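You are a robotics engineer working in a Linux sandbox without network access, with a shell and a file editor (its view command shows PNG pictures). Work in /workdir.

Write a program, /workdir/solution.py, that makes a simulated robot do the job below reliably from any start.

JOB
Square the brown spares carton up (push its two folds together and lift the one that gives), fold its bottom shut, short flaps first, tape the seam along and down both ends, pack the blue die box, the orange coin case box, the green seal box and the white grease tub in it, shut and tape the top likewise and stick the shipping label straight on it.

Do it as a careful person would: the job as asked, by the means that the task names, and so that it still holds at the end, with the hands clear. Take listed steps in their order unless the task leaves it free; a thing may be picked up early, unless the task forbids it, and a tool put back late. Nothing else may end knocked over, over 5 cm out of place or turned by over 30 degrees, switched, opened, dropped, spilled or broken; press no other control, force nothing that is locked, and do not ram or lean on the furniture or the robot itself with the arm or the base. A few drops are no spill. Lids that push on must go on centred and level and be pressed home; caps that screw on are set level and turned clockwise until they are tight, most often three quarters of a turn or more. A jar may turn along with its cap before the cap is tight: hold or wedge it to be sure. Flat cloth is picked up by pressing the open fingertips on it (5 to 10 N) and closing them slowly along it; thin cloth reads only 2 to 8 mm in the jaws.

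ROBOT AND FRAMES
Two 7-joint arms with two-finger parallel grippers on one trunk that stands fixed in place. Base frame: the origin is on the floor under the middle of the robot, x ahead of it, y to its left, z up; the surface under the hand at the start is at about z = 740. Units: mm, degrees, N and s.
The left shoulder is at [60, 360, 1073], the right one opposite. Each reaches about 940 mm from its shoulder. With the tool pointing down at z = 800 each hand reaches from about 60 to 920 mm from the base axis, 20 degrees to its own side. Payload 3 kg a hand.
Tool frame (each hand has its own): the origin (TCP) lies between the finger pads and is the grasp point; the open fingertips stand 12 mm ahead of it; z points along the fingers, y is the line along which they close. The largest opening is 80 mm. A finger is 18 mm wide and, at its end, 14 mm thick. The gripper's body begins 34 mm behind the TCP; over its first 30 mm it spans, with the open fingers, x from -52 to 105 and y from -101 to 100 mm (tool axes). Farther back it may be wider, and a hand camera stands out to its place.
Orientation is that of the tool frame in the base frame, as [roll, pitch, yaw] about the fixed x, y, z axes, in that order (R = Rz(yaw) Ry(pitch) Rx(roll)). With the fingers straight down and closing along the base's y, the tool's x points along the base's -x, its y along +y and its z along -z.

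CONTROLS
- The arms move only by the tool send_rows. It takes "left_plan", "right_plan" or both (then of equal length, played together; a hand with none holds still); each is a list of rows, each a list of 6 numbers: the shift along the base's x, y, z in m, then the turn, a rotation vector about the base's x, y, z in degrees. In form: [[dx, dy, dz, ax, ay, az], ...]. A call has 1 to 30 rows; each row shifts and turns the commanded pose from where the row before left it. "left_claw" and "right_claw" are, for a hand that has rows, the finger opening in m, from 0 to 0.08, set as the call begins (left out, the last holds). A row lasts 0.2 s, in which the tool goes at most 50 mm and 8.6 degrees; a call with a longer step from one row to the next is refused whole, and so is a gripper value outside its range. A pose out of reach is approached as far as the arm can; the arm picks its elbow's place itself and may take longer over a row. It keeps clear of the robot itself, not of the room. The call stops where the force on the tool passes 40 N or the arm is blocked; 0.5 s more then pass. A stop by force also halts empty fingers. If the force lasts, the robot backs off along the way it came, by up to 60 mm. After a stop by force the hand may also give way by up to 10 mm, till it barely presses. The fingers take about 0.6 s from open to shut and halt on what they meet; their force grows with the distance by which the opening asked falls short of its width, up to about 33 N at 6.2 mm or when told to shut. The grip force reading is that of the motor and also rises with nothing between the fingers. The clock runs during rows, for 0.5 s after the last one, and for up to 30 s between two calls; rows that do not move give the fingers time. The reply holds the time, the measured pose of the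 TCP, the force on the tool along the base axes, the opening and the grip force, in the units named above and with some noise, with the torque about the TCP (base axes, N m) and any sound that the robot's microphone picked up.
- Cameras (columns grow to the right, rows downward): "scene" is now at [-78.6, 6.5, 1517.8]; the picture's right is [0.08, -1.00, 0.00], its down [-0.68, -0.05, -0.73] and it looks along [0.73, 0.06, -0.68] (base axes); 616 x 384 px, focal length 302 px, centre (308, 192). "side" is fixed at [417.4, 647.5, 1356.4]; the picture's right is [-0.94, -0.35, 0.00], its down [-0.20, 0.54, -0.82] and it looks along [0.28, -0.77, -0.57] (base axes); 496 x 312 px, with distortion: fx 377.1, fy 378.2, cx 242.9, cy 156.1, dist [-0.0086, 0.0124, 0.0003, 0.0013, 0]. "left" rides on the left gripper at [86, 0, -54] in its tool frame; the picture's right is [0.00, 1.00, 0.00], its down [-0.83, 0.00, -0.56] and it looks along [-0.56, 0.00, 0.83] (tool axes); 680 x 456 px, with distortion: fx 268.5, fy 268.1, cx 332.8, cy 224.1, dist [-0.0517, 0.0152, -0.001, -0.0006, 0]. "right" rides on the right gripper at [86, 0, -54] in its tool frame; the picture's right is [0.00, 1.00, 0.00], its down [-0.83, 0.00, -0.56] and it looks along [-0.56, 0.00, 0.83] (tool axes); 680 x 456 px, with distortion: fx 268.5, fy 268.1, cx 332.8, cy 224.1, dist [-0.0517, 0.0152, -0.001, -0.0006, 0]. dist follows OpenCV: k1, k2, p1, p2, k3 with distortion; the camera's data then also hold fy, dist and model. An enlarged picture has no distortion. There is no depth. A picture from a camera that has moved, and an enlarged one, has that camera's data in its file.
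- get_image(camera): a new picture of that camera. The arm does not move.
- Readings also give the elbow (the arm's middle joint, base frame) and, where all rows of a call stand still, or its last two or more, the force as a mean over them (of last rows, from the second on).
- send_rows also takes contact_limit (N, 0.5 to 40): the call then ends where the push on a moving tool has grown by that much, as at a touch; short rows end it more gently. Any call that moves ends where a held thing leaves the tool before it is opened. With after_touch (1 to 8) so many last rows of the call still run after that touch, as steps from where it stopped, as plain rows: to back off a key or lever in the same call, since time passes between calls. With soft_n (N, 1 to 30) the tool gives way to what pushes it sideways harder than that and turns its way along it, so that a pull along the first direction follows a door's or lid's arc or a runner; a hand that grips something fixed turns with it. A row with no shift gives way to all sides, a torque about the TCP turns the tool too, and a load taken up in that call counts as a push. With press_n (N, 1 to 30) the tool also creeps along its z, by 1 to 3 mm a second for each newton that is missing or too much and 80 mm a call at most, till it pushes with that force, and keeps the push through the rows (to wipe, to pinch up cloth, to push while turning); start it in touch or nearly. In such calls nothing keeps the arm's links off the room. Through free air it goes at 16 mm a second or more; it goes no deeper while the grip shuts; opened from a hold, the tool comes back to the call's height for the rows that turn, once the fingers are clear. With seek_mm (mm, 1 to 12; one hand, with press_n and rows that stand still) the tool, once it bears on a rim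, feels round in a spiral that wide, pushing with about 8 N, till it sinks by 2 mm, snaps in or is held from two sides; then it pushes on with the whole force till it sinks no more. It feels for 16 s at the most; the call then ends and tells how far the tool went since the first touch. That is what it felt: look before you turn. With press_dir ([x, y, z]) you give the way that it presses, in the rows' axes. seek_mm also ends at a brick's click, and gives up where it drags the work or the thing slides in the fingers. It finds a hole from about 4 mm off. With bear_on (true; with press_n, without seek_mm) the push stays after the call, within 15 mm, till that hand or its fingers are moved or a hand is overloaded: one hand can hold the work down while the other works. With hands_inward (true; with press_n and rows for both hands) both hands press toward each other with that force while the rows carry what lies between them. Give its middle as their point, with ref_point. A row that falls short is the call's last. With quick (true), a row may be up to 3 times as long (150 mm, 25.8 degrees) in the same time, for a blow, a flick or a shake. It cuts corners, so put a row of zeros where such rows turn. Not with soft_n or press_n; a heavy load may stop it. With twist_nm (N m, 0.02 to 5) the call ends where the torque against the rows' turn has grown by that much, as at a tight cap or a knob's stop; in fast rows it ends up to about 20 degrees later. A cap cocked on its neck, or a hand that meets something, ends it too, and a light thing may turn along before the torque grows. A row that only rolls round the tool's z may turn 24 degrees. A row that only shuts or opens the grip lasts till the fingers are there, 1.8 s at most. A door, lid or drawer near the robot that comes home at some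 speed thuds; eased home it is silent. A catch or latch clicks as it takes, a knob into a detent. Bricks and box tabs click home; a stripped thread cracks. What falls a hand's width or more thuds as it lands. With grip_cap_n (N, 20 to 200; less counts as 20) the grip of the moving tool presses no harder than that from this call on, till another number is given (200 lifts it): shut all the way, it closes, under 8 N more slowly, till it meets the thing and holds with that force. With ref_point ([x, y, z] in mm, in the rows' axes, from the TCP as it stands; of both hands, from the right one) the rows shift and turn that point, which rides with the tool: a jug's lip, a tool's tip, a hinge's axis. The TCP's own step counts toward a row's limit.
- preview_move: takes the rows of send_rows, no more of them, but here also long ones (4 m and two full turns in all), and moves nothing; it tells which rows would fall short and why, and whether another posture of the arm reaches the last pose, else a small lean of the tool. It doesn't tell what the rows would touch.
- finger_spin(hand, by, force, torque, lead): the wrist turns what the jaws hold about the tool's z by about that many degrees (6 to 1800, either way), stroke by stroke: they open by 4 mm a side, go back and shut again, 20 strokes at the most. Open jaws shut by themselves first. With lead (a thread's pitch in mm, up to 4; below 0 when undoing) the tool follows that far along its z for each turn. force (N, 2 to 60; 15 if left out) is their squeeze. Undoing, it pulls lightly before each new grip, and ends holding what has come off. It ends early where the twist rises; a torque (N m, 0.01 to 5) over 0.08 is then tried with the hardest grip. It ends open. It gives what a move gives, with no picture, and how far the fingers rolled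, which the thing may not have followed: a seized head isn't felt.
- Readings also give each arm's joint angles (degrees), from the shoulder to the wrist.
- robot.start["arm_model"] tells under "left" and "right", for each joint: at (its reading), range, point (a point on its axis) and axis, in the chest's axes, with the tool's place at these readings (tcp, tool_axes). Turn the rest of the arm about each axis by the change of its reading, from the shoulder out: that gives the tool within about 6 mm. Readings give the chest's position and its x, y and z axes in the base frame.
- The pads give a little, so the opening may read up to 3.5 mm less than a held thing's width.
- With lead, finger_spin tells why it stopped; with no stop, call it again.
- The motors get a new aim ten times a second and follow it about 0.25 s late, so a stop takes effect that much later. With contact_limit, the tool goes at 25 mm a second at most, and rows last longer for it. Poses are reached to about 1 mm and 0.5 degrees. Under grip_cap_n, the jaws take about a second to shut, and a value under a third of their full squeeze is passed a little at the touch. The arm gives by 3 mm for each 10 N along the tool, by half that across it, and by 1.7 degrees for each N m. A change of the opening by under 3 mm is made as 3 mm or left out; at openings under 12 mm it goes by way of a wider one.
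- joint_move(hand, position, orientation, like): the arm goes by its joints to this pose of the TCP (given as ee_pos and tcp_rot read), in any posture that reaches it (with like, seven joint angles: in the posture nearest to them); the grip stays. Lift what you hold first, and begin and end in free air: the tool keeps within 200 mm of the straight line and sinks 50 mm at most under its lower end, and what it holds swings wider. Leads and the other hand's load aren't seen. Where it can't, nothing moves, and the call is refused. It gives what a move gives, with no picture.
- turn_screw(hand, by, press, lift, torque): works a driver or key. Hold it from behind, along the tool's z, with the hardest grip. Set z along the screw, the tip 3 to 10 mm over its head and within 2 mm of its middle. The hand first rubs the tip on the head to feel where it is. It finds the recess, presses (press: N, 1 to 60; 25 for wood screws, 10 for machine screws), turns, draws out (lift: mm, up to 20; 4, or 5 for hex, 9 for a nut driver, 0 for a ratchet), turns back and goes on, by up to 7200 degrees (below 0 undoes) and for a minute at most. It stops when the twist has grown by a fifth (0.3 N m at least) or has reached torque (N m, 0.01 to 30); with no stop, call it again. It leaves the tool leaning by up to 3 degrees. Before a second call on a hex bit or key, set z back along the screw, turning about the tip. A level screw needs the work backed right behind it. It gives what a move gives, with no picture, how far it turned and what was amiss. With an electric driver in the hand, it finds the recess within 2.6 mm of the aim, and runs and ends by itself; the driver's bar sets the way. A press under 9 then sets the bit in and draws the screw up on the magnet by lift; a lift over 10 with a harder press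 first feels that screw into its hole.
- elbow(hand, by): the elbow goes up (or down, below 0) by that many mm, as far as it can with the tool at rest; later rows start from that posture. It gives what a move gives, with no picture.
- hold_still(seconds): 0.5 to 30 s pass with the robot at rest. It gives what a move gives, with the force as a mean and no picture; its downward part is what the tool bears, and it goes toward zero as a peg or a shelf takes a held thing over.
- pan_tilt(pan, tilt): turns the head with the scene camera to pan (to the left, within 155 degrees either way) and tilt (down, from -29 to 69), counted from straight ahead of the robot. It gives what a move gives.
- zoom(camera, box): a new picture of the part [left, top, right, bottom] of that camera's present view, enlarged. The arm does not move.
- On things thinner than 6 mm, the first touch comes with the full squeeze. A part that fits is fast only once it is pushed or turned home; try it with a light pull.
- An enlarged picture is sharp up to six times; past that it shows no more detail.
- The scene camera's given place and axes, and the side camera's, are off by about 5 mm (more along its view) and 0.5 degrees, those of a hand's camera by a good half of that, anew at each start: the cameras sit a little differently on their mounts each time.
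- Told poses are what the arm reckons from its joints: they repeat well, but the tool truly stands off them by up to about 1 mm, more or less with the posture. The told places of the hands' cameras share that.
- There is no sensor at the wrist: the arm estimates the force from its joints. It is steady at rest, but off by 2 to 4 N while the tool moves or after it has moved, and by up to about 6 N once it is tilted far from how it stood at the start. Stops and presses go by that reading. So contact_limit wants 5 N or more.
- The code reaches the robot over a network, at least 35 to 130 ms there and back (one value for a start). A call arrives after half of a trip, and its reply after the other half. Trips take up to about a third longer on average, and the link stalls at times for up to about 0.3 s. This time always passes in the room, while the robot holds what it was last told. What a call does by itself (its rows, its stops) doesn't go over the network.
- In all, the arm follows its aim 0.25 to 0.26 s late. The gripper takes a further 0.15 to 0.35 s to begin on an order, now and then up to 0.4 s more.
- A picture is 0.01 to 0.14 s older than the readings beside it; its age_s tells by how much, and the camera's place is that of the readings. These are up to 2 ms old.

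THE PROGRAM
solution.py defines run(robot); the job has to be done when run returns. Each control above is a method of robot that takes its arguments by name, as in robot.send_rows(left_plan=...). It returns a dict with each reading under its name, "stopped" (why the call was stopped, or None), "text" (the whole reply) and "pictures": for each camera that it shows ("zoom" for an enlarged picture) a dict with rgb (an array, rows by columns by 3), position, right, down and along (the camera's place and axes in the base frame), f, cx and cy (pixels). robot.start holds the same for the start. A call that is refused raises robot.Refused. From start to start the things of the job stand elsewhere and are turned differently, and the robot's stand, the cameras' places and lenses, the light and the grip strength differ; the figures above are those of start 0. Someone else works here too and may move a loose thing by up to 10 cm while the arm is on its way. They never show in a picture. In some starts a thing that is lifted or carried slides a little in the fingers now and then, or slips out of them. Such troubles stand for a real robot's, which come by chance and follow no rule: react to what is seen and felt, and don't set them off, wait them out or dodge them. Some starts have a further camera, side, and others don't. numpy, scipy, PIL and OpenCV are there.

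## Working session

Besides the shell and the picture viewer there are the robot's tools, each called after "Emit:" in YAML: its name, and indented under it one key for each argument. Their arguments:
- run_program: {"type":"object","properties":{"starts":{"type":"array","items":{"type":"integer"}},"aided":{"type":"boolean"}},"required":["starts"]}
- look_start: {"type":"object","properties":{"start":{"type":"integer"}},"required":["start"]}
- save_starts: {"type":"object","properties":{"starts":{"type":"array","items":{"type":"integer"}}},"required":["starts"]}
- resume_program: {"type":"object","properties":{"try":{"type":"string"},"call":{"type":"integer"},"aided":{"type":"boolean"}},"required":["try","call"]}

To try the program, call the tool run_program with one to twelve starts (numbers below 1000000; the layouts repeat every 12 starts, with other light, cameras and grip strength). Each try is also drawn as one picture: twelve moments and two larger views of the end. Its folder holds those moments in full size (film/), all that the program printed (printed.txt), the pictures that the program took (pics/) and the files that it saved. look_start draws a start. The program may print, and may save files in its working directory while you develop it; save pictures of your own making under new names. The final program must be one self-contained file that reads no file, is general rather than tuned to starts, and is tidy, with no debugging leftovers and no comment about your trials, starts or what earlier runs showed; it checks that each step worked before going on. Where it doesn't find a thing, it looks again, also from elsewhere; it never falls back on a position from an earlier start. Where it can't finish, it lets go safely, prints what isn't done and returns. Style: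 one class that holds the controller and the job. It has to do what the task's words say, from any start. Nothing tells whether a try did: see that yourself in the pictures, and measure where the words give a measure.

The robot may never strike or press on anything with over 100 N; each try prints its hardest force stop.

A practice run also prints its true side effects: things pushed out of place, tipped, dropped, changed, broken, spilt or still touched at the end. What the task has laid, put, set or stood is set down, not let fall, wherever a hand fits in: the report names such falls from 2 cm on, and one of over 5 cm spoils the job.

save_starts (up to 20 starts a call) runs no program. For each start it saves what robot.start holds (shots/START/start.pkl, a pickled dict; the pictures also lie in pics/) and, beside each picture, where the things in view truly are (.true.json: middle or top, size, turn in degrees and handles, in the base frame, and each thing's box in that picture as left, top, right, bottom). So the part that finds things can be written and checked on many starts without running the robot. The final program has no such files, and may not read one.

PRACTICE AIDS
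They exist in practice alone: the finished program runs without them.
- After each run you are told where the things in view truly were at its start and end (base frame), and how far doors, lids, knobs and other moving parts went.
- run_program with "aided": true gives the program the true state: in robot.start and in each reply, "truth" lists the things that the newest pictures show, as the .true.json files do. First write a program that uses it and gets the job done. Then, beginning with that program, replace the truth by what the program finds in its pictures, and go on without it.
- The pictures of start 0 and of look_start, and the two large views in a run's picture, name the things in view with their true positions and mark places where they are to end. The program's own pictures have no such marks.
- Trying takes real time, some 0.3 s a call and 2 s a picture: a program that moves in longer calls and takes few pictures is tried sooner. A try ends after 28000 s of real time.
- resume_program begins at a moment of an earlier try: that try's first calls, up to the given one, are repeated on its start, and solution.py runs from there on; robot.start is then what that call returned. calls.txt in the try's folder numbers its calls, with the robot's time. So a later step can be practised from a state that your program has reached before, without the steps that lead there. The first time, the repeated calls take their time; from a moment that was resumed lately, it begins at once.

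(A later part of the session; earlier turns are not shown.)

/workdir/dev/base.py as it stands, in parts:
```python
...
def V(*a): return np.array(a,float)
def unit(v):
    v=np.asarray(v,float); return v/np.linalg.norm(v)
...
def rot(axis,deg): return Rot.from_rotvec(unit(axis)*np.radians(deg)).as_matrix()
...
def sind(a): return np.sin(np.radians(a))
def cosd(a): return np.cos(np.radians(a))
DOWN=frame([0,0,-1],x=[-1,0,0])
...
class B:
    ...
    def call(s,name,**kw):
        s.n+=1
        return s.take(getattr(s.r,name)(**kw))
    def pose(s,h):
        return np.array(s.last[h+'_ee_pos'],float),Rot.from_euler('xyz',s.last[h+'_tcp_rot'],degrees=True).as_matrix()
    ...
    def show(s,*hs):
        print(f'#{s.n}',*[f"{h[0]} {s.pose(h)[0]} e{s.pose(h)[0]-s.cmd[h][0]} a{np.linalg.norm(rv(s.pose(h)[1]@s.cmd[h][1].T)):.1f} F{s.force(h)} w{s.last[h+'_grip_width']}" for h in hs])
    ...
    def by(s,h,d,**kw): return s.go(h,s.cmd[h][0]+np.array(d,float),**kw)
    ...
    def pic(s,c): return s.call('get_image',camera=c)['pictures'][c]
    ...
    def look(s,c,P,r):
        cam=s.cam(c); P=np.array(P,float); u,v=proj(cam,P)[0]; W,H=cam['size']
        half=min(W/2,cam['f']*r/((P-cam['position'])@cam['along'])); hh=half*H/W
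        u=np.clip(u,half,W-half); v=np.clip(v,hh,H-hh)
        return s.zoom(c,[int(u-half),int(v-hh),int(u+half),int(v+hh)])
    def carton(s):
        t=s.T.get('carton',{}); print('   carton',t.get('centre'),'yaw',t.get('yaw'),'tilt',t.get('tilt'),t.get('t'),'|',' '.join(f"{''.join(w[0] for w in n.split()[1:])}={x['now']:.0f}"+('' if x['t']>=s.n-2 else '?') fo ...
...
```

View /tmp/m.png

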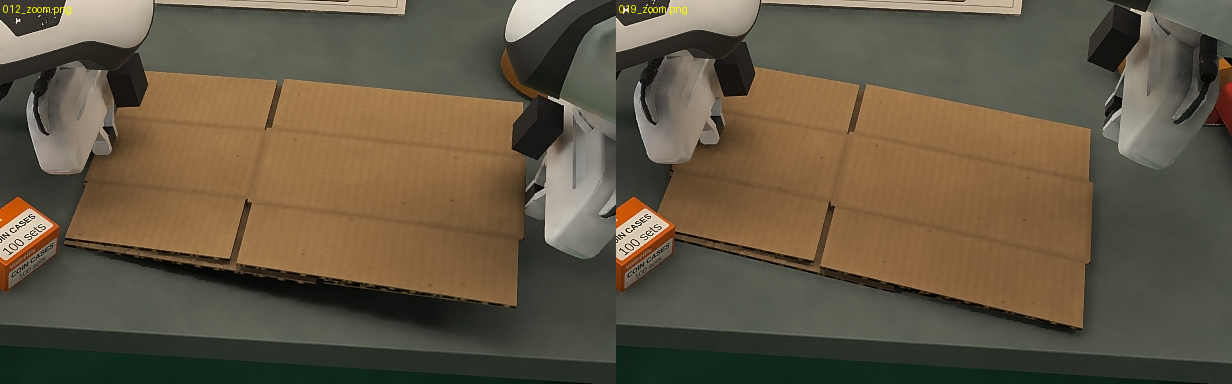

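```bash
cd /workdir/dev; cat > e1.py <<'E'
def run(robot):
    b=B(robot)
    c=V(731,-161,740); u=V(cosd(-105),sind(-105),0); v=np.cross(Z,u)
    RL=rot(v,-3)@rot(Z,-15-90)@DOWN; RR=rot(Z,-15+90)@DOWN
    pl=c-u*(110+20)+Z*25-v*15; pr=c+u*(260+20)+Z*25-v*15
    b.run({'left':[(pl+80*Z,RL),(pl,None)],'right':[(pr+80*Z,RR),(pr,None)]},claw={'left':0,'right':0})
    for h in('left','right'):
        b.by(h,-20*Z,step=1,contact_limit=5); b.by(h,Z*1.5)
    b.run({'left':[(b.cmd['left'][0]+u*10,None)],'right':[(b.cmd['right'][0]-u*10,None)]},step=3)
    for i in range(8):
        b.run({'left':[(b.cmd['left'][0]+u*1.5,None)],'right':[(b.cmd['right'][0]-u*1.5+Z*1,None)]},step=1,hold=2); b.pic('scene'); b.carton()
    b.look('scene',c+u*75,280)
    for i in range(4):
        b.run({'left':[(None,None)],'right':[(b.cmd['right'][0]-u*1+Z*6,None)]},step=2,hold=2); b.pic('scene'); b.carton()
    b.look('scene',c+u*75,280)
E
./mk e1.py
```

```text
(no output)
```

Emit:
run_program:
  starts: [0]
  aided: true

```text
start 0: the program ran to its end; ended at 32 s after 32 calls; force stops 0; side effects: sp carton is still touched; sp carton right is still touched; sp carton back is still touched; sp carton left is still touched; picture: runs/007_start0/film.png
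truly, at the start (base frame, mm): brown spares carton middle [731.0, -161.0, 742.0], turned -105.0 degrees; blue die box middle [618.0, 131.0, 760.0], turned -73.0 degrees; brown spares carton inside top [688.0, -149.0, 818.0], turned -105.0 degrees; orange coin case box middle [624.0, 32.0, 757.0], turned -41.0 degrees; green seal box middle [724.0, 100.0, 752.0], turned -23.0 degrees; white grease tub middle [645.0, 223.0, 759.0], turned 169.0 degrees; shipping label middle [839.0, 260.0, 815.0], turned -95.0 degrees; brown spares carton back bottom flap middle [607.0, -283.0, 751.0], turned to 0.0 degrees (shut 90.0, open 0.0); brown spares carton back wall middle [693.0, -306.0, 751.0], turned to 178.0 degrees (shut 90.0, open 0.0); brown spares carton right bottom flap middle [602.0, -318.0, 744.0], turned to -0.0 degrees (shut 90.0, open 0.0); brown spares carton front bottom flap middle [645.0, -138.0, 742.0], turned to 0.0 degrees (shut 90.0, open 0.0); brown spares carton left bottom flap middle [658.0, -105.0, 748.0], turned to 0.0 degrees (shut 90.0, open 0.0); brown spares carton left wall middle [740.0, -127.0, 748.0], turned to 2.0 degrees (shut 90.0, open 0.0); brown spares carton back top flap middle [779.0, -328.0, 751.0], turned to 0.0 degrees (shut 90.0, open 0.0); brown spares carton front top flap middle [817.0, -183.0, 742.0], turned to 0.0 degrees (shut 90.0, open 0.0); brown spares carton left top flap middle [822.0, -148.0, 748.0], turned to 0.0 degrees (shut 90.0, open 0.0)
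truly, at the end (base frame, mm): brown spares carton middle [733.0, -160.0, 751.0], turned -105.0 degrees; blue die box middle [618.0, 131.0, 760.0], turned -73.0 degrees; brown spares carton inside top [691.0, -143.0, 827.0], turned -105.0 degrees; orange coin case box middle [624.0, 32.0, 757.0], turned -41.0 degrees; green seal box middle [724.0, 100.0, 752.0], turned -23.0 degrees; white grease tub middle [645.0, 223.0, 759.0], turned 169.0 degrees; shipping label middle [839.0, 260.0, 815.0], turned -95.0 degrees; brown spares carton left wall middle [742.0, -126.0, 754.0], turned to 2.0 degrees (shut 90.0, open 0.0); brown spares carton right wall middle [686.0, -338.0, 769.0], turned to 2.0 degrees (shut 90.0, open 0.0); brown spares carton left bottom flap middle [660.0, -104.0, 754.0], turned to 0.0 degrees (shut 90.0, open 0.0); brown spares carton right bottom flap middle [604.0, -316.0, 769.0], turned to -0.0 degrees (shut 90.0, open 0.0); brown spares carton back wall middle [695.0, -304.0, 772.0], turned to 178.0 degrees (shut 90.0, open 0.0); brown spares carton left top flap middle [824.0, -148.0, 754.0], turned to 0.0 degrees (shut 90.0, open 0.0); brown spares carton right top flap middle [768.0, -360.0, 769.0], turned to -0.0 degrees (shut 90.0, open 0.0); brown spares carton back bottom flap middle [609.0, -281.0, 772.0], turned to 0.0 degrees (shut 90.0, open 0.0); brown spares carton front bottom flap middle [647.0, -137.0, 751.0], turned to -0.0 degrees (shut 90.0, open 0.0)
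truly, parts that move: brown spares carton back bottom flap turns from 90 (shut) to 0 (open) degrees: 0 at the start, 0 to 0 on the way, 0 at the end; brown spares carton back wall turns from 90 (shut) to 0 (open) degrees: 178 at the start, 178 to 178 on the way, 178 at the end; brown spares carton right bottom flap turns from 90 (shut) to 0 (open) degrees: -0 at the start, -0 to -0 on the way, -0 at the end; brown spares carton front bottom flap turns from 90 (shut) to 0 (open) degrees: 0 at the start, 0 to 0 on the way, -0 at the end; brown spares carton left bottom flap turns from 90 (shut) to 0 (open) degrees: 0 at the start, 0 to 0 on the way, 0 at the end; brown spares carton left wall turns from 90 (shut) to 0 (open) degrees: 2 at the start, 2 to 2 on the way, 2 at the end; brown spares carton back top flap turns from 90 (shut) to 0 (open) degrees: 0 at the start, 0 to 0 on the way, 0 at the end; brown spares carton front top flap turns from 90 (shut) to 0 (open) degrees: 0 at the start, 0 to 0 on the way, -0 at the end
-417.   756.1] e[-1.7 -3.  -0.9] a0.2 F[-1.1 -6.5 -1.5] w0.0
   carton [730.0, -161.0, 742.0] yaw -105.0 tilt 0 12 | bbf=0 fbf=0 lbf=0 rbf=-0 btf=0 ftf=0 ltf=0 bw=178 lw=2
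#13 l [747.3 -41.6 753. ] e[ 1.5  4.6 -0.7] a0.3 F[1.7 9.2 2.1] w0.0 r [ 647.2 -417.   757.2] e[-1.6 -4.5 -0.8] a0.4 F[-2.  -7.7 -1.7] w0.0
   carton [731.0, -161.0, 742.0] yaw -105.0 tilt 0 14 | bbf=0 fbf=0 lbf=0 rbf=-0 btf=0 ftf=0 ltf=0 bw=178 lw=2
#15 l [748.3 -41.6 752.9] e[ 2.9  6.  -0.8] a0.4 F[ 2.2 11.3  1.8] w0.0 r [ 648.1 -416.8  758.1] e[-1.1 -5.7 -0.9] a0.4 F[-2.8 -9.6 -1.7] w0.0
   carton [732.0, -161.0, 743.0] yaw -105.0 tilt 0 16 | bbf=0 fbf=0 lbf=0 rbf=-0 btf=0 ftf=0 ltf=0 bw=178 lw=2
#17 l [748.3 -41.7 753. ] e[ 3.3  7.4 -0.7] a0.6 F[ 3.4 15.1  1.4] w0.0 r [ 647.8 -416.7  758.9] e[-1.8 -7.1 -1.1] a0.5 F[ -3.3 -13.3  -1.6] w0.0
   carton [732.0, -161.0, 743.0] yaw -105.0 tilt 1 18 | bbf=0 fbf=0 lbf=0 rbf=-0 btf=0 ftf=0 ltf=0 bw=178 lw=2
#19 l [748.6 -41.8 753. ] e[ 4.   8.7 -0.7] a0.7 F[ 3.6 16.6  3. ] w0.0 r [ 648.1 -416.8  760.7] e[-1.9 -8.6 -0.3] a0.6 F[ -4.1 -15.7  -1.6] w0.0
   carton [732.0, -161.0, 743.0] yaw -105.0 tilt 1 20 | bbf=0 fbf=-0 lbf=0 rbf=-0 btf=0 ftf=-0 ltf=0 bw=178 lw=2
#21 l [749.1 -41.7 752.9] e[ 4.9 10.3 -0.8] a0.8 F[ 4.9 18.1  3.4] w0.0 r [ 648.2 -416.5  761.4] e[-2.2 -9.8 -0.6] a0.6 F[ -4.7 -17.1  -1.7] w0.0
   carton [732.0, -161.0, 744.0] yaw -105.0 tilt 1 22 | bbf=0 fbf=-0 lbf=0 rbf=-0 btf=0 ftf=-0 ltf=0 bw=178 lw=2
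#24 l [749.4 -41.2 752.9] e[ 5.2 10.8 -0.8] a0.8 F[ 4.9 19.3  3.4] w0.0 r [ 648.4 -416.   767.8] e[ -2.3 -10.2  -0.2] a0.8 F[ -4.5 -18.2  -1.3] w0.0
   carton [732.0, -161.0, 745.0] yaw -105.0 tilt 2 25 | bbf=0 fbf=-0 lbf=0 rbf=-0 btf=0 ftf=-0 ltf=0 bw=178 lw=2
#26 l [749.2 -41.3 753.1] e[ 5.  10.7 -0.6] a0.9 F[ 5.6 20.3  3.4] w0.0 r [ 648.4 -415.4  773.6] e[ -2.5 -10.6  -0.4] a0.8 F[ -4.8 -19.2  -0.5] w0.0
   carton [732.0, -161.0, 747.0] yaw -105.0 tilt 3 27 | bbf=0 fbf=-0 lbf=0 rbf=-0 btf=0 ftf=-0 ltf=0 bw=178 lw=2
#28 l [749.3 -41.2 753.1] e[ 5.1 10.8 -0.6] a0.9 F[ 5.5 20.6  3.2] w0.0 r [ 649.6 -414.9  779.5] e[ -1.6 -11.   -0.5] a0.6 F[ -5.5 -19.2  -0.4] w0.0
   carton [733.0, -161.0, 749.0] yaw -105.0 tilt 4 29 | bbf=0 fbf=-0 lbf=0 rbf=-0 btf=0 ftf=-0 ltf=0 bw=178 lw=2
#30 l [749.4 -40.9 753.1] e[ 5.2 11.1 -0.6] a0.9 F[ 5.5 21.1  3.3] w0.0 r [ 649.5 -414.4  785.8] e[ -1.9 -11.5  -0.2] a0.7 F[ -6.6 -20.9   0.7] w0.0
   carton [733.0, -160.0, 751.0] yaw -105.0 tilt 5 31 | bbf=0 fbf=-0 lbf=0 rbf=-0 btf=0 ftf=-0 ltf=0 bw=178 lw=2
```

```bash
cd /workdir/dev; cat > pr <<'E'
#!/bin/bash
R=${2:-$(ls -d /workdir/runs/*/ | tail -1)}
head -${1:-200} $R/printed.txt | cut -c1-260
E
chmod +x pr; ./pr 18
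```

```text
#1 l [749.1 -31.1 764.2] e[-1.1  0.4 -0.8] a0.4 F[-0.5  0.4  1.6] w0.0 r [ 644.9 -427.9  765.3] e[ 0.9 -0.3  0.3] a0.2 F[ 0.5  0.1 -0.2] w0.0
   !! ["stopped in row 15 (left hand): the force on the tool changed by as much as was asked; the commanded pose now lies on the row's line, as far along as the tool got"]
#2 l [749.9 -30.7 752.2] e[0. 0. 0.] a0.0 F[-0.4  2.   4.1] w0.0
#3 l [749.4 -30.7 753.3] e[-0.5  0.  -0.4] a0.0 F[0.7 1.3 1.6] w0.0
   !! ["stopped in row 16 (right hand): the force on the tool changed by as much as was asked; the commanded pose now lies on the row's line, as far along as the tool got"]
#4 r [ 644.7 -428.   752.5] e[0. 0. 0.] a0.0 F[ 0.1 -0.2  1. ] w0.0
#5 r [ 644.6 -427.9  753.7] e[-0.1  0.1 -0.3] a0.0 F[ 0.  -0.6  0.1] w0.0
#6 l [747.3 -40.2 753.4] e[-0.   0.2 -0.3] a0.0 F[-0.5  1.5  0.8] w0.0 r [ 646.7 -418.1  754.1] e[-0.6  0.2  0.1] a0.1 F[ 0.5 -0.4  0.2] w0.0
#7 l [747.1 -41.4 753.1] e[ 0.2  0.4 -0.6] a0.0 F[0.9 2.4 0.8] w0.0 r [ 647.6 -417.2  755.1] e[-0.1 -0.3  0.1] a0.1 F[ 0.5  0.1 -0.5] w0.0
   carton [731.0, -161.0, 742.0] yaw -105.0 tilt 0 8 | bbf=0 fbf=0 lbf=0 rbf=-0 btf=0 ftf=0 ltf=0 bw=178 lw=2
#9 l [747.4 -41.6 753. ] e[ 0.9  1.7 -0.7] a0.2 F[0.1 4.9 0.7] w0.0 r [ 646.9 -416.8  755.5] e[-1.2 -1.4 -0.5] a0.1 F[-0.3 -4.1 -1.2] w0.0
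   carton [731.0, -161.0, 742.0] yaw -105.0 tilt 0 10 | bbf=0 fbf=0 lbf=0 rbf=-0 btf=0 ftf=0 ltf=0 bw=178 lw=2
#11 l [747.1 -41.6 753. ] e[ 1.   3.1 -0.7] a0.3 F[1.2 7.8 1.5] w0.0 r [ 646.8 -417.   756.1] e[-1.7 -3.  -0.9] a0.2 F[-1.1 -6.5 -1.5] w0.0
   carton [730.0, -161.0, 742.0] yaw -105.0 tilt 0 12 | bbf=0 fbf=0 lbf=0 rbf=-0 btf=0 ftf=0 ltf=0 bw=178 lw=2
#13 l [747.3 -41.6 753. ] e[ 1.5  4.6 -0.7] a0.3 F[1.7 9.2 2.1] w0.0 r [ 647.2 -417.   757.2] e[-1.6 -4.5 -0.8] a0.4 F[-2.  -7.7 -1.7] w0.0
   carton [731.0, -161.0, 742.0] yaw -105.0 tilt 0 14 | bbf=0 fbf=0 lbf=0 rbf=-0 btf=0 ftf=0 ltf=0 bw=178 lw=2
#15 l [748.3 -41.6 752.9] e[ 2.9  6.  -0.8] a0.4 F[ 2.2 11.3  1.8] w0.0 r [ 648.1 -416.8  758.1] e[-1.1 -5.7 -0.9] a0.4 F[-2.8 -9.6 -1.7] w0.0
   carton [732.0, -161.0, 743.0] yaw -105.0 tilt 0 16 | bbf=0 fbf=0 lbf=0 rbf=-0 btf=0 ftf=0 ltf=0 bw=178 lw=2
```

```bash
cd /workdir/dev; cat > e1.py <<'E'
def run(robot):
    b=B(robot); b.quiet=True
    first=True
    for tl,tr,lift in((3,0,'right'),(10,-8,'right'),(10,10,'right'),(10,20,'right'),(10,10,'left'),(3,-8,'left')):
        t=b.T['carton']; c=V(*t['centre'][:2],740); yaw=t['yaw']; u=V(cosd(yaw),sind(yaw),0); v=np.cross(Z,u)
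        print('config',tl,tr,lift)
        RL=rot(v,-tl)@rot(Z,yaw)@DOWN; RR=rot(v,tr)@rot(Z,yaw+180)@DOWN
        # leading corner of finger
        ol=RL@V(-9,0,12); orr=RR@V(-9,0,12)
        zl=740.8+12*cosd(tl)+7*abs(sind(tl)); zr=741.5+12*cosd(tr)+7*abs(sind(tr))
        pl=c-u*(110+8)-v*15-ol; pl[2]=zl; pr=c+u*(260+8)-v*15-orr; pr[2]=zr
        b.run({'left':[(pl+40*Z,RL),(pl,None)],'right':[(pr+40*Z,RR),(pr,None)]},claw={'left':0,'right':0})
        b.run({'left':[(b.cmd['left'][0]+u*8,None)],'right':[(b.cmd['right'][0]-u*8,None)]},step=3)
        for i in range(3):
            b.run({'left':[(b.cmd['left'][0]+u*5.5,None)],'right':[(b.cmd['right'][0]-u*5.5,None)]},step=1,hold=2); b.show('left','right')
        b.pic('scene'); b.carton()
        b.by(lift,Z*15,step=2,hold=2); b.show('left','right'); b.pic('scene'); b.carton()
        if b.T['carton left wall']['now']>3: break
        b.by(lift,-Z*13,step=3)
        b.run({'left':[(b.cmd['left'][0]-u*25,None)],'right':[(b.cmd['right'][0]+u*25,None)]},step=5);b.pic('scene')
    b.look('scene',c+u*75,280)
E
./mk e1.py
```

```text
(no output)
```

Emit:
run_program:
  starts: [0]
  aided: true

```text
start 0: the program ran to its end; ended at 14 s after 9 calls; force stops 1, the hardest at 40 N; side effects: sp carton is still touched; sp carton right is still touched; sp carton back is still touched; sp carton left is still touched; picture: runs/008_start0/film.png
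truly, at the start (base frame, mm): brown spares carton middle [731.0, -161.0, 742.0], turned -105.0 degrees; blue die box middle [618.0, 131.0, 760.0], turned -73.0 degrees; brown spares carton inside top [688.0, -149.0, 818.0], turned -105.0 degrees; orange coin case box middle [624.0, 32.0, 757.0], turned -41.0 degrees; green seal box middle [724.0, 100.0, 752.0], turned -23.0 degrees; white grease tub middle [645.0, 223.0, 759.0], turned 169.0 degrees; shipping label middle [839.0, 260.0, 815.0], turned -95.0 degrees; brown spares carton back bottom flap middle [607.0, -283.0, 751.0], turned to 0.0 degrees (shut 90.0, open 0.0); brown spares carton back wall middle [693.0, -306.0, 751.0], turned to 178.0 degrees (shut 90.0, open 0.0); brown spares carton right bottom flap middle [602.0, -318.0, 744.0], turned to -0.0 degrees (shut 90.0, open 0.0); brown spares carton front bottom flap middle [645.0, -138.0, 742.0], turned to 0.0 degrees (shut 90.0, open 0.0); brown spares carton left bottom flap middle [658.0, -105.0, 748.0], turned to 0.0 degrees (shut 90.0, open 0.0); brown spares carton left wall middle [740.0, -127.0, 748.0], turned to 2.0 degrees (shut 90.0, open 0.0); brown spares carton back top flap middle [779.0, -328.0, 751.0], turned to 0.0 degrees (shut 90.0, open 0.0); brown spares carton front top flap middle [817.0, -183.0, 742.0], turned to 0.0 degrees (shut 90.0, open 0.0); brown spares carton left top flap middle [822.0, -148.0, 748.0], turned to 0.0 degrees (shut 90.0, open 0.0)
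truly, at the end (base frame, mm): brown spares carton middle [733.0, -162.0, 742.0], turned -105.0 degrees; blue die box middle [618.0, 131.0, 760.0], turned -73.0 degrees; brown spares carton inside top [690.0, -150.0, 818.0], turned -105.0 degrees; orange coin case box middle [624.0, 32.0, 757.0], turned -41.0 degrees; green seal box middle [724.0, 100.0, 752.0], turned -23.0 degrees; white grease tub middle [645.0, 223.0, 759.0], turned 169.0 degrees; shipping label middle [839.0, 260.0, 815.0], turned -95.0 degrees; brown spares carton left wall middle [743.0, -127.0, 756.0], turned to 7.9 degrees (shut 90.0, open 0.0); brown spares carton right wall middle [685.0, -340.0, 752.0], turned to 7.9 degrees (shut 90.0, open 0.0); brown spares carton right bottom flap middle [603.0, -317.0, 752.0], turned to -0.0 degrees (shut 90.0, open 0.0); brown spares carton left bottom flap middle [661.0, -104.0, 756.0], turned to 0.0 degrees (shut 90.0, open 0.0); brown spares carton back wall middle [694.0, -305.0, 766.0], turned to 172.1 degrees (shut 90.0, open 0.0); brown spares carton left top flap middle [825.0, -149.0, 756.0], turned to 0.0 degrees (shut 90.0, open 0.0); brown spares carton right top flap middle [767.0, -362.0, 752.0], turned to -0.0 degrees (shut 90.0, open 0.0); brown spares carton back bottom flap middle [608.0, -281.0, 766.0], turned to 0.0 degrees (shut 90.0, open 0.0); brown spares carton front bottom flap middle [648.0, -138.0, 742.0], turned to 0.0 degrees (shut 90.0, open 0.0)
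truly, parts that move: brown spares carton back bottom flap turns from 90 (shut) to 0 (open) degrees: 0 at the start, 0 to 0 on the way, 0 at the end; brown spares carton back wall turns from 90 (shut) to 0 (open) degrees: 178 at the start, 172.1 to 178 on the way, 172.1 at the end; brown spares carton right bottom flap turns from 90 (shut) to 0 (open) degrees: -0 at the start, -0 to -0 on the way, -0 at the end; brown spares carton front bottom flap turns from 90 (shut) to 0 (open) degrees: 0 at the start, 0 to 0 on the way, 0 at the end; brown spares carton left bottom flap turns from 90 (shut) to 0 (open) degrees: 0 at the start, 0 to 0 on the way, 0 at the end; brown spares carton left wall turns from 90 (shut) to 0 (open) degrees: 2 at the start, 2 to 7.9 on the way, 7.9 at the end; brown spares carton back top flap turns from 90 (shut) to 0 (open) degrees: 0 at the start, 0 to 0 on the way, 0 at the end; brown spares carton front top flap turns from 90 (shut) to 0 (open) degrees: 0 at the start, 0 to 0 on the way, 0 at the end
config 3 0 right
   !! ['stopped in row 15 (right hand): the force on the tool passed its limit at 40 N (the readings are from after the stop); the commanded pose is now the measured one']
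#3 l [747.1 -40.9 753.3] e[1.9 4.5 0. ] a0.3 F[ 0.8 10.   3.9] w0.0 r [ 645.7 -415.7  753.2] e[-1.7 -4.2  0. ] a0.3 F[-2.  -8.6  0. ] w0.0
#4 l [748.9 -41.  753.4] e[5.1 9.8 0.1] a0.8 F[ 3.3 19.8  2.3] w0.0 r [ 646.2 -415.5  753. ] e[-2.6 -9.4 -0.2] a0.6 F[ -5.5 -19.1   1.3] w0.0
#5 l [750.  -41.4 753.5] e[ 7.6 14.7  0.2] a1.3 F[ 7.  30.2  2.4] w0.0 r [ 646.3 -415.4  753.1] e[ -3.9 -14.6  -0.1] a0.9 F[ -8.1 -28.8   2. ] w0.0
   carton [734.0, -161.0, 742.0] yaw -105.0 tilt 0 6 | bbf=0 fbf=0 lbf=0 rbf=-0 btf=0 ftf=0 ltf=0 bw=178 lw=2
#7 l [749.9 -42.  753.3] e[ 7.5 14.1  0. ] a1.2 F[ 6.7 29.4  2.6] w0.0 r [ 646.1 -414.6  768.5] e[ -4.1 -13.8   0.3] a1.0 F[ -7.1 -27.    0.4] w0.0
   carton [733.0, -162.0, 742.0] yaw -105.0 tilt 0 8 | bbf=0 fbf=0 lbf=0 rbf=-0 btf=0 ftf=0 ltf=0 bw=172 lw=8
```

```bash
cd /workdir/dev; ./pr 30
```

```text
config 3 0 right
   !! ['stopped in row 15 (right hand): the force on the tool passed its limit at 40 N (the readings are from after the stop); the commanded pose is now the measured one']
#3 l [747.1 -40.9 753.3] e[1.9 4.5 0. ] a0.3 F[ 0.8 10.   3.9] w0.0 r [ 645.7 -415.7  753.2] e[-1.7 -4.2  0. ] a0.3 F[-2.  -8.6  0. ] w0.0
#4 l [748.9 -41.  753.4] e[5.1 9.8 0.1] a0.8 F[ 3.3 19.8  2.3] w0.0 r [ 646.2 -415.5  753. ] e[-2.6 -9.4 -0.2] a0.6 F[ -5.5 -19.1   1.3] w0.0
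#5 l [750.  -41.4 753.5] e[ 7.6 14.7  0.2] a1.3 F[ 7.  30.2  2.4] w0.0 r [ 646.3 -415.4  753.1] e[ -3.9 -14.6  -0.1] a0.9 F[ -8.1 -28.8   2. ] w0.0
   carton [734.0, -161.0, 742.0] yaw -105.0 tilt 0 6 | bbf=0 fbf=0 lbf=0 rbf=-0 btf=0 ftf=0 ltf=0 bw=178 lw=2
#7 l [749.9 -42.  753.3] e[ 7.5 14.1  0. ] a1.2 F[ 6.7 29.4  2.6] w0.0 r [ 646.1 -414.6  768.5] e[ -4.1 -13.8   0.3] a1.0 F[ -7.1 -27.    0.4] w0.0
   carton [733.0, -162.0, 742.0] yaw -105.0 tilt 0 8 | bbf=0 fbf=0 lbf=0 rbf=-0 btf=0 ftf=0 ltf=0 bw=172 lw=8
```

```bash
cd /workdir/dev; cat > e1.py <<'E'
def run(robot):
    b=B(robot)
    b.pic('scene')
    t=b.T['carton']; c=V(*t['centre'][:2],740); yaw=t['yaw']; u=V(cosd(yaw),sind(yaw),0); v=np.cross(Z,u)
    print(b.cmd)
    b.run({'left':[(None,None)],'right':[(None,None)]},hold=2)
    hinge=c+u*110+Z*3.4-v*15
    pl,RL=b.pose('left'); pr,RR=b.pose('right')
    kl=pl+RL@V(-9,0,9); 
    fold=hinge+150*(u*cosd(7.9)+Z*sind(7.9)); off=RR.T@(fold-pr); print('off',off)
    for a,tl,sq in((15,10,8),(30,20,5),(45,30,4),(60,40,3),(75,40,3),(90,40,3)):
        R1=rot(v,-tl)@rot(Z,yaw)@DOWN; k=kl+u*sq; p1=k-R1@V(-9,0,9); p1[2]=741+12*cosd(tl)+7*sind(tl)
        f=hinge+150*(u*cosd(a)+Z*sind(a)); d=unit(f-(hinge-220*u))
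        b.run({'left':[(p1,R1)],'right':[(f-d*sq-RR@off,None)]},step=5,dstep=3); b.pic('scene'); b.carton()
        if a in(45,90): b.look('scene',c+u*75+Z*60,280)
    b.by('right',u*70,step=5); b.look('scene',c+u*75+Z*60,280); b.carton()
    b.call('hold_still',seconds=10);b.pic('scene'); b.carton()
E
./mk e1.py
```

```text
(no output)
```

Emit:
resume_program:
  try: "008_start0"
  call: 8
  aided: true

```text
start 0: the program ran to its end; ended at 42 s after 20 calls; force stops 2, the hardest at 42 N; side effects: none; picture: runs/009_start0/film.png
truly, at the start (base frame, mm): brown spares carton middle [731.0, -161.0, 742.0], turned -105.0 degrees; blue die box middle [618.0, 131.0, 760.0], turned -73.0 degrees; brown spares carton inside top [688.0, -149.0, 818.0], turned -105.0 degrees; orange coin case box middle [624.0, 32.0, 757.0], turned -41.0 degrees; green seal box middle [724.0, 100.0, 752.0], turned -23.0 degrees; white grease tub middle [645.0, 223.0, 759.0], turned 169.0 degrees; shipping label middle [839.0, 260.0, 815.0], turned -95.0 degrees; brown spares carton back bottom flap middle [607.0, -283.0, 751.0], turned to 0.0 degrees (shut 90.0, open 0.0); brown spares carton back wall middle [693.0, -306.0, 751.0], turned to 178.0 degrees (shut 90.0, open 0.0); brown spares carton right bottom flap middle [602.0, -318.0, 744.0], turned to -0.0 degrees (shut 90.0, open 0.0); brown spares carton front bottom flap middle [645.0, -138.0, 742.0], turned to 0.0 degrees (shut 90.0, open 0.0); brown spares carton left bottom flap middle [658.0, -105.0, 748.0], turned to 0.0 degrees (shut 90.0, open 0.0); brown spares carton left wall middle [740.0, -127.0, 748.0], turned to 2.0 degrees (shut 90.0, open 0.0); brown spares carton back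 top flap middle [779.0, -328.0, 751.0], turned to 0.0 degrees (shut 90.0, open 0.0); brown spares carton front top flap middle [817.0, -183.0, 742.0], turned to 0.0 degrees (shut 90.0, open 0.0); brown spares carton left top flap middle [822.0, -148.0, 748.0], turned to 0.0 degrees (shut 90.0, open 0.0)
truly, at the end (base frame, mm): brown spares carton middle [731.0, -167.0, 742.0], turned -104.0 degrees; blue die box middle [618.0, 131.0, 760.0], turned -73.0 degrees; brown spares carton inside top [688.0, -156.0, 818.0], turned -104.0 degrees; orange coin case box middle [624.0, 32.0, 757.0], turned -41.0 degrees; green seal box middle [724.0, 100.0, 752.0], turned -23.0 degrees; white grease tub middle [645.0, 223.0, 759.0], turned 169.0 degrees; shipping label middle [839.0, 260.0, 815.0], turned -95.0 degrees; brown spares carton left wall middle [740.0, -133.0, 748.0], turned to 2.0 degrees (shut 90.0, open 0.0); brown spares carton left bottom flap middle [657.0, -112.0, 748.0], turned to 0.0 degrees (shut 90.0, open 0.0); brown spares carton left top flap middle [822.0, -154.0, 748.0], turned to 0.0 degrees (shut 90.0, open 0.0); brown spares carton front bottom flap middle [645.0, -145.0, 742.0], turned to 0.0 degrees (shut 90.0, open 0.0); brown spares carton back wall middle [694.0, -312.0, 751.0], turned to 178.0 degrees (shut 90.0, open 0.0); brown spares carton front top flap middle [817.0, -189.0, 742.0], turned to -0.0 degrees (shut 90.0, open 0.0); brown spares carton back bottom flap middle [608.0, -290.0, 751.0], turned to 0.0 degrees (shut 90.0, open 0.0); brown spares carton right bottom flap middle [603.0, -325.0, 744.0], turned to -0.1 degrees (shut 90.0, open 0.0); brown spares carton back top flap middle [780.0, -334.0, 751.0], turned to 0.0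 degrees (shut 90.0, open 0.0)
truly, parts that move: brown spares carton back bottom flap turns from 90 (shut) to 0 (open) degrees: 0 at the start, 0 to 0 on the way, 0 at the end; brown spares carton back wall turns from 90 (shut) to 0 (open) degrees: 178 at the start, 172.1 to 178 on the way, 178 at the end; brown spares carton right bottom flap turns from 90 (shut) to 0 (open) degrees: -0 at the start, -0.1 to -0 on the way, -0.1 at the end; brown spares carton front bottom flap turns from 90 (shut) to 0 (open) degrees: 0 at the start, 0 to 0 on the way, 0 at the end; brown spares carton left bottom flap turns from 90 (shut) to 0 (open) degrees: 0 at the start, 0 to 0 on the way, 0 at the end; brown spares carton left wall turns from 90 (shut) to 0 (open) degrees: 2 at the start, 2 to 7.9 on the way, 2 at the end; brown spares carton back top flap turns from 90 (shut) to 0 (open) degrees: 0 at the start, 0 to 0 on the way, 0 at the end; brown spares carton front top flap turns from 90 (shut) to 0 (open) degrees: 0 at the start, 0 to 0 on the way, -0 at the end
{'left': (array([749.7, -42.1, 753.2]), array([[ 0.3,  1. , -0. ],
       [ 1. , -0.3, -0. ],
       [-0. , -0. , -1. ]])), 'right': (array([ 646.2, -414.6,  768.5]), array([[-0.3, -1. , -0. ],
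       [-1. ,  0.3, -0. ],
       [ 0. ,  0. , -1. ]]))}
#2 l [749.7 -42.1 753.2] e[0. 0. 0.] a0.0 F[ 6.9 29.3  2.5] w0.0 r [ 646.2 -414.6  768.5] e[0. 0. 0.] a0.0 F[ -7.1 -26.9   0.6] w0.0
off [-8.  -3.4  4.3]
   !! ['stopped in row 5 (right hand): the force on the tool passed its limit at 42 N (the readings are from after the stop); the commanded pose is now the measured one']
#3 l [750.3 -41.4 752.8] e[0. 0. 0.] a0.0 F[-0.4  2.3  3.2] w0.0 r [ 647.8 -411.6  783.2] e[0. 0. 0.] a0.0 F[-0.5 -0.1 -0.1] w0.0
   carton [733.0, -163.0, 742.0] yaw -105.0 tilt 0 4 | bbf=0 fbf=0 lbf=0 rbf=-0 btf=0 ftf=-0 ltf=0 bw=178 lw=2
#5 l [749.5 -44.9 754.6] e[ 0.5 -0.2 -0.1] a0.3 F[ 0.2 -0.9  2.7] w0.0 r [ 652.1 -392.5  822.9] e[-0.2 -0.7  1.1] a0.1 F[ 0.2  0.8 -1.5] w0.0
   carton [731.0, -167.0, 742.0] yaw -104.0 tilt 0 6 | bbf=0 fbf=0 lbf=0 rbf=-0 btf=0 ftf=-0 ltf=0 bw=178 lw=2
#7 l [750.9 -43.1 754.7] e[ 1.5 -0.1 -0.2] a0.4 F[-1.9  2.4  2.7] w0.0 r [ 658.  -370.2  853.5] e[-0.2 -0.3  0.8] a0.1 F[-1.1 -0.1 -1.6] w0.0
   carton [731.0, -167.0, 742.0] yaw -104.0 tilt 0 8 | bbf=0 fbf=0 lbf=0 rbf=-0 btf=0 ftf=-0 ltf=0 bw=178 lw=2
#10 l [752.4 -41.8 760.7] e[ 2.6 -0.1  6. ] a1.5 F[-1.4  1.4 12.2] w0.0 r [ 666.2 -342.   878.5] e[ 0.2 -1.1  1.9] a0.2 F[-0.1  0.5 -1.5] w0.0
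   carton [731.0, -167.0, 742.0] yaw -104.0 tilt 0 11 | bbf=0 fbf=0 lbf=0 rbf=-0 btf=0 ftf=-0 ltf=0 bw=178 lw=2
#12 l [752.1 -41.8 760.6] e[ 2.3 -0.1  5.9] a1.6 F[-1.3  0.8 11.4] w0.0 r [ 675.7 -306.6  892.3] e[ 0.4 -0.5  1. ] a0.2 F[ 0.7 -0.1 -0.7] w0.0
   carton [731.0, -167.0, 742.0] yaw -104.0 tilt 0 13 | bbf=0 fbf=0 lbf=0 rbf=-0 btf=0 ftf=-0 ltf=0 bw=178 lw=2
#14 l [752.1 -41.7 760.6] e[ 2.3 -0.   5.9] a1.6 F[-1.1  0.6 11.5] w0.0 r [ 685.6 -269.   896.9] e[ 0.3 -0.3  0.7] a0.1 F[-1.   0.2  0.4] w0.0
   carton [731.0, -167.0, 742.0] yaw -104.0 tilt 0 15 | bbf=0 fbf=0 lbf=0 rbf=-0 btf=0 ftf=-0 ltf=0 bw=178 lw=2
#17 r [ 668.  -336.4  897. ] e[ 0.8 -0.1  0.8] a0.2 F[-0.9  3.1  0.4] w0.0
   carton [731.0, -167.0, 742.0] yaw -104.0 tilt 0 18 | bbf=0 fbf=0 lbf=0 rbf=-0 btf=0 ftf=-0 ltf=0 bw=178 lw=2
   carton [731.0, -167.0, 742.0] yaw -104.0 tilt 0 20 | bbf=0 fbf=0 lbf=0 rbf=-0 btf=0 ftf=-0 ltf=0 bw=178 lw=2
```

```bash
cd /workdir/dev; ./pr 8; ./zm 3 1 1 3
```

```text
{'left': (array([749.7, -42.1, 753.2]), array([[ 0.3,  1. , -0. ],
       [ 1. , -0.3, -0. ],
       [-0. , -0. , -1. ]])), 'right': (array([ 646.2, -414.6,  768.5]), array([[-0.3, -1. , -0. ],
       [-1. ,  0.3, -0. ],
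       [ 0. ,  0. , -1. ]]))}
#2 l [749.7 -42.1 753.2] e[0. 0. 0.] a0.0 F[ 6.9 29.3  2.5] w0.0 r [ 646.2 -414.6  768.5] e[0. 0. 0.] a0.0 F[ -7.1 -26.9   0.6] w0.0
off [-8.  -3.4  4.3]
   !! ['stopped in row 5 (right hand): the force on the tool passed its limit at 42 N (the readings are from after the stop); the commanded pose is now the measured one']
```

View /tmp/m.png

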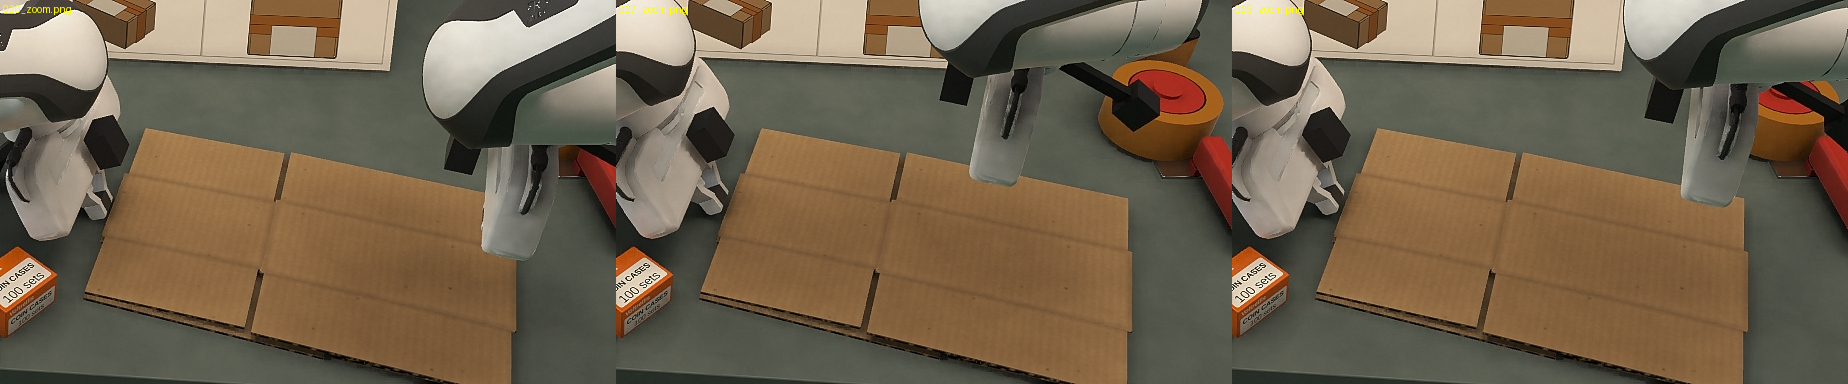

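```bash
cd /workdir/dev; cat > sq.py <<'E'
def square(b,angles=(8,15,25,35,45,60,75,90),look=True):
    t=b.T['carton']; c=V(*t['centre'][:2],740); yaw=t['yaw']; u=V(cosd(yaw),sind(yaw),0); v=np.cross(Z,u)
    RL=rot(v,-3)@rot(Z,yaw)@DOWN; RR=rot(Z,yaw+180)@DOWN
    pl=c-u*(110+17)-v*5+Z*13.3; pr=c+u*(260+17)-v*5+Z*13.5
    b.run({'left':[(pl+50*Z,RL)],'right':[(pr+50*Z,RR)]},claw={'left':0,'right':0})
    b.run({'left':[(pl,RL)],'right':[(pr,RR)]},step=8)
    b.run({'left':[(pl+u*22,None)],'right':[(pr-u*22,None)]},step=2,hold=2)
    hinge=c+u*110+Z*3.4-v*5
    pl,RL=b.pose('left'); pr,RR=b.pose('right'); kl=pl+RL@V(-9,0,9)
    off=RR.T@(hinge+150*(u*cosd(2)+Z*sind(2))-pr)
    for a in angles:
        F=np.interp(a,[8,15,25,45,90],[28,22,14,10,8]); tl=np.interp(a,[15,60],[3,27])
        R1=rot(v,-tl)@rot(Z,yaw)@DOWN; p1=kl+u*F*.5-R1@V(-9,0,9); p1[2]=741.2+12*cosd(tl)+7*sind(tl)
        f=hinge+150*(u*cosd(a)+Z*sind(a)); d=unit(f-(hinge-220*u))
        b.run({'left':[(p1,R1)],'right':[(f-d*F*.5-RR@off,None)]},step=4,dstep=3,hold=2)
        if look: b.pic('scene'); b.carton()
    return c,u,v
E
cat > e1.py <<'E'
def run(robot):
    b=B(robot)
    c,u,v=square(b)
    b.look('scene',c+u*75+Z*60,280)
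    b.by('right',u*100,step=5); b.look('scene',c+u*75+Z*60,280); b.carton()
    b.call('hold_still',seconds=10);b.pic('scene'); b.carton()
E
./mk sq.py e1.py
```

```text
(no output)
```

Emit:
run_program:
  starts: [0]
  aided: true

```text
start 0: the program ran to its end; ended at 41 s after 24 calls; force stops 0; side effects: none; picture: runs/010_start0/film.png
truly, at the start (base frame, mm): brown spares carton middle [731.0, -161.0, 742.0], turned -105.0 degrees; blue die box middle [618.0, 131.0, 760.0], turned -73.0 degrees; brown spares carton inside top [688.0, -149.0, 818.0], turned -105.0 degrees; orange coin case box middle [624.0, 32.0, 757.0], turned -41.0 degrees; green seal box middle [724.0, 100.0, 752.0], turned -23.0 degrees; white grease tub middle [645.0, 223.0, 759.0], turned 169.0 degrees; shipping label middle [839.0, 260.0, 815.0], turned -95.0 degrees; brown spares carton back bottom flap middle [607.0, -283.0, 751.0], turned to 0.0 degrees (shut 90.0, open 0.0); brown spares carton back wall middle [693.0, -306.0, 751.0], turned to 178.0 degrees (shut 90.0, open 0.0); brown spares carton right bottom flap middle [602.0, -318.0, 744.0], turned to -0.0 degrees (shut 90.0, open 0.0); brown spares carton front bottom flap middle [645.0, -138.0, 742.0], turned to 0.0 degrees (shut 90.0, open 0.0); brown spares carton left bottom flap middle [658.0, -105.0, 748.0], turned to 0.0 degrees (shut 90.0, open 0.0); brown spares carton left wall middle [740.0, -127.0, 748.0], turned to 2.0 degrees (shut 90.0, open 0.0); brown spares carton back top flap middle [779.0, -328.0, 751.0], turned to 0.0 degrees (shut 90.0, open 0.0); brown spares carton front top flap middle [817.0, -183.0, 742.0], turned to 0.0 degrees (shut 90.0, open 0.0); brown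 spares carton left top flap middle [822.0, -148.0, 748.0], turned to 0.0 degrees (shut 90.0, open 0.0)
truly, at the end (base frame, mm): brown spares carton middle [723.0, -191.0, 742.0], turned -105.0 degrees; blue die box middle [618.0, 131.0, 760.0], turned -73.0 degrees; brown spares carton inside top [680.0, -180.0, 818.0], turned -105.0 degrees; orange coin case box middle [624.0, 32.0, 757.0], turned -41.0 degrees; green seal box middle [724.0, 100.0, 752.0], turned -23.0 degrees; white grease tub middle [645.0, 223.0, 759.0], turned 169.0 degrees; shipping label middle [839.0, 260.0, 815.0], turned -95.0 degrees; brown spares carton back wall middle [697.0, -291.0, 854.0], turned to 133.6 degrees (shut 90.0, open 0.0); brown spares carton left wall middle [738.0, -133.0, 799.0], turned to 46.4 degrees (shut 90.0, open 0.0); brown spares carton right wall middle [681.0, -349.0, 797.0], turned to 46.4 degrees (shut 90.0, open 0.0); brown spares carton back bottom flap middle [611.0, -268.0, 854.0], turned to 0.0 degrees (shut 90.0, open 0.0); brown spares carton left bottom flap middle [656.0, -112.0, 799.0], turned to 0.0 degrees (shut 90.0, open 0.0); brown spares carton right bottom flap middle [599.0, -327.0, 797.0], turned to -0.0 degrees (shut 90.0, open 0.0); brown spares carton back top flap middle [782.0, -314.0, 854.0], turned to 0.0 degrees (shut 90.0, open 0.0); brown spares carton left top flap middle [821.0, -155.0, 799.0], turned to 0.0 degrees (shut 90.0, open 0.0); brown spares carton right top flap middle [763.0, -370.0, 797.0], turned to -0.0 degrees (shut 90.0, open 0.0)
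truly, parts that move: brown spares carton back bottom flap turns from 90 (shut) to 0 (open) degrees: 0 at the start, 0 to 0 on the way, 0 at the end; brown spares carton back wall turns from 90 (shut) to 0 (open) degrees: 178 at the start, 72.7 to 178 on the way, 133.6 at the end; brown spares carton right bottom flap turns from 90 (shut) to 0 (open) degrees: -0 at the start, -0 to -0 on the way, -0 at the end; brown spares carton front bottom flap turns from 90 (shut) to 0 (open) degrees: 0 at the start, 0 to 0.1 on the way, 0.1 at the end; brown spares carton left bottom flap turns from 90 (shut) to 0 (open) degrees: 0 at the start, 0 to 0 on the way, 0 at the end; brown spares carton left wall turns from 90 (shut) to 0 (open) degrees: 2 at the start, 2 to 107.3 on the way, 46.4 at the end; brown spares carton back top flap turns from 90 (shut) to 0 (open) degrees: 0 at the start, 0 to 0 on the way, 0 at the end; brown spares carton front top flap turns from 90 (shut) to 0 (open) degrees: 0 at the start, 0 to 0 on the way, 0 at the end
)']
#4 l [754.5 -40.2 754. ] e[0. 0. 0.] a0.0 F[2.  6.5 2.9] w0.0 r [ 657.9 -416.4  765.9] e[0. 0. 0.] a0.0 F[-1.9 -4.6 -1. ] w0.0
   carton [732.0, -158.0, 743.0] yaw -105.0 tilt 1 5 | bbf=0 fbf=0 lbf=0 rbf=-0 btf=0 ftf=0 ltf=0 bw=178 lw=2
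   !! ['left hand out of reach, approached as far as the arm can: row 5 (row 5: the arm is stretched; short by 3.0 mm and 0.0 degrees)']
#6 l [754.  -40.  753.8] e[0. 0. 0.] a0.0 F[ 1.8 12.5  1.6] w0.0 r [ 657.9 -414.   782.2] e[0. 0. 0.] a0.0 F[ -3.1 -11.4  -0.2] w0.0
   carton [732.0, -158.0, 742.0] yaw -105.0 tilt 0 7 | bbf=0 fbf=0 lbf=0 rbf=-0 btf=0 ftf=0 ltf=0 bw=170 lw=10
#8 l [756.4 -39.6 752.9] e[ 0.6  1.9 -1.2] a0.2 F[ 5.5 17.8  0.9] w0.0 r [ 660.8 -406.4  811.7] e[ 0.2 -1.4  1.5] a0.1 F[ -5.5 -14.    2.1] w0.0
   carton [733.0, -159.0, 742.0] yaw -105.0 tilt 0 9 | bbf=0 fbf=0 lbf=0 rbf=-0 btf=0 ftf=0 ltf=0 bw=158 lw=22
#10 l [756.6 -38.4 753.5] e[ 0.4  1.5 -1. ] a0.4 F[ 1.3 14.9 -0.1] w0.0 r [ 664.6 -393.9  836.8] e[ 0.9 -0.5  4.2] a0.2 F[ -3.8 -13.    4.3] w0.0
   carton [733.0, -159.0, 743.0] yaw -105.0 tilt 1 11 | bbf=0 fbf=0 lbf=0 rbf=-0 btf=0 ftf=0 ltf=0 bw=147 lw=33
#12 l [757.  -37.7 754.5] e[ 0.4  0.7 -0.3] a0.3 F[ 3.1 13.6  0.3] w0.0 r [ 669.  -377.9  857.8] e[1.2 0.3 5.2] a0.3 F[ -3.8 -13.9   8. ] w0.0
   carton [734.0, -159.0, 744.0] yaw -105.0 tilt 1 13 | bbf=0 fbf=0 lbf=0 rbf=-0 btf=0 ftf=0 ltf=0 bw=136 lw=44 rw=44
#14 l [756.9 -36.6 754.8] e[-0.   0.9 -0.3] a0.6 F[ 1.5 13.2  2.9] w0.0 r [ 677.9 -347.1  883.6] e[2.2 1.5 7.5] a0.5 F[ -3.9 -10.   12.8] w0.0
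   carton [734.0, -159.0, 745.0] yaw -105.0 tilt 2 15 | bbf=0 fbf=0 lbf=0 rbf=-0 btf=0 ftf=0? ltf=0 bw=120 lw=61 rw=60
#16 l [756.6 -37.8 754.9] e[-0.4 -0.7 -0.2] a0.6 F[ 1.8 11.   2.1] w0.0 r [ 687.7 -309.8  900.6] e[2.8 4.3 9.8] a0.8 F[-2.2 -4.9 13.2] w0.0
   carton [733.0, -161.0, 746.0] yaw -105.0 tilt 2 17 | bbf=0 fbf=0 lbf=0 rbf=-0 btf=0 ftf=0? ltf=0 bw=102 lw=78 rw=78
#18 l [754.5 -41.9 754.5] e[-2.6 -5.1 -0.6] a1.3 F[2.8 5.  1.9] w0.0 r [ 696.9 -270.8  901.5] e[2.  6.3 5.7] a0.6 F[ 0.  -1.7  8. ] w0.0
   carton [723.0, -194.0, 747.0] yaw -105.0 tilt 3 19 | bbf=0 fbf=0 lbf=0 rbf=-0 btf=0 ftf=0? ltf=0 bw=73 lw=107 rw=107
#21 r [ 670.4 -366.2  896.4] e[1.4 7.5 0.6] a0.5 F[ 0.4  3.2 -0.2] w0.0
   carton [723.0, -191.0, 742.0] yaw -105.0 tilt 0 22 | bbf=0 fbf=0 lbf=0 rbf=-0 btf=0 ftf=0? ltf=0 rtf=-0 bw=133 lw=47 rw=47
   carton [723.0, -191.0, 742.0] yaw -105.0 tilt 0 24 | bbf=0 fbf=0 lbf=0 rbf=-0 btf=0 ftf=0? ltf=0 rtf=-0? bw=134 lw=46 rw=46
```

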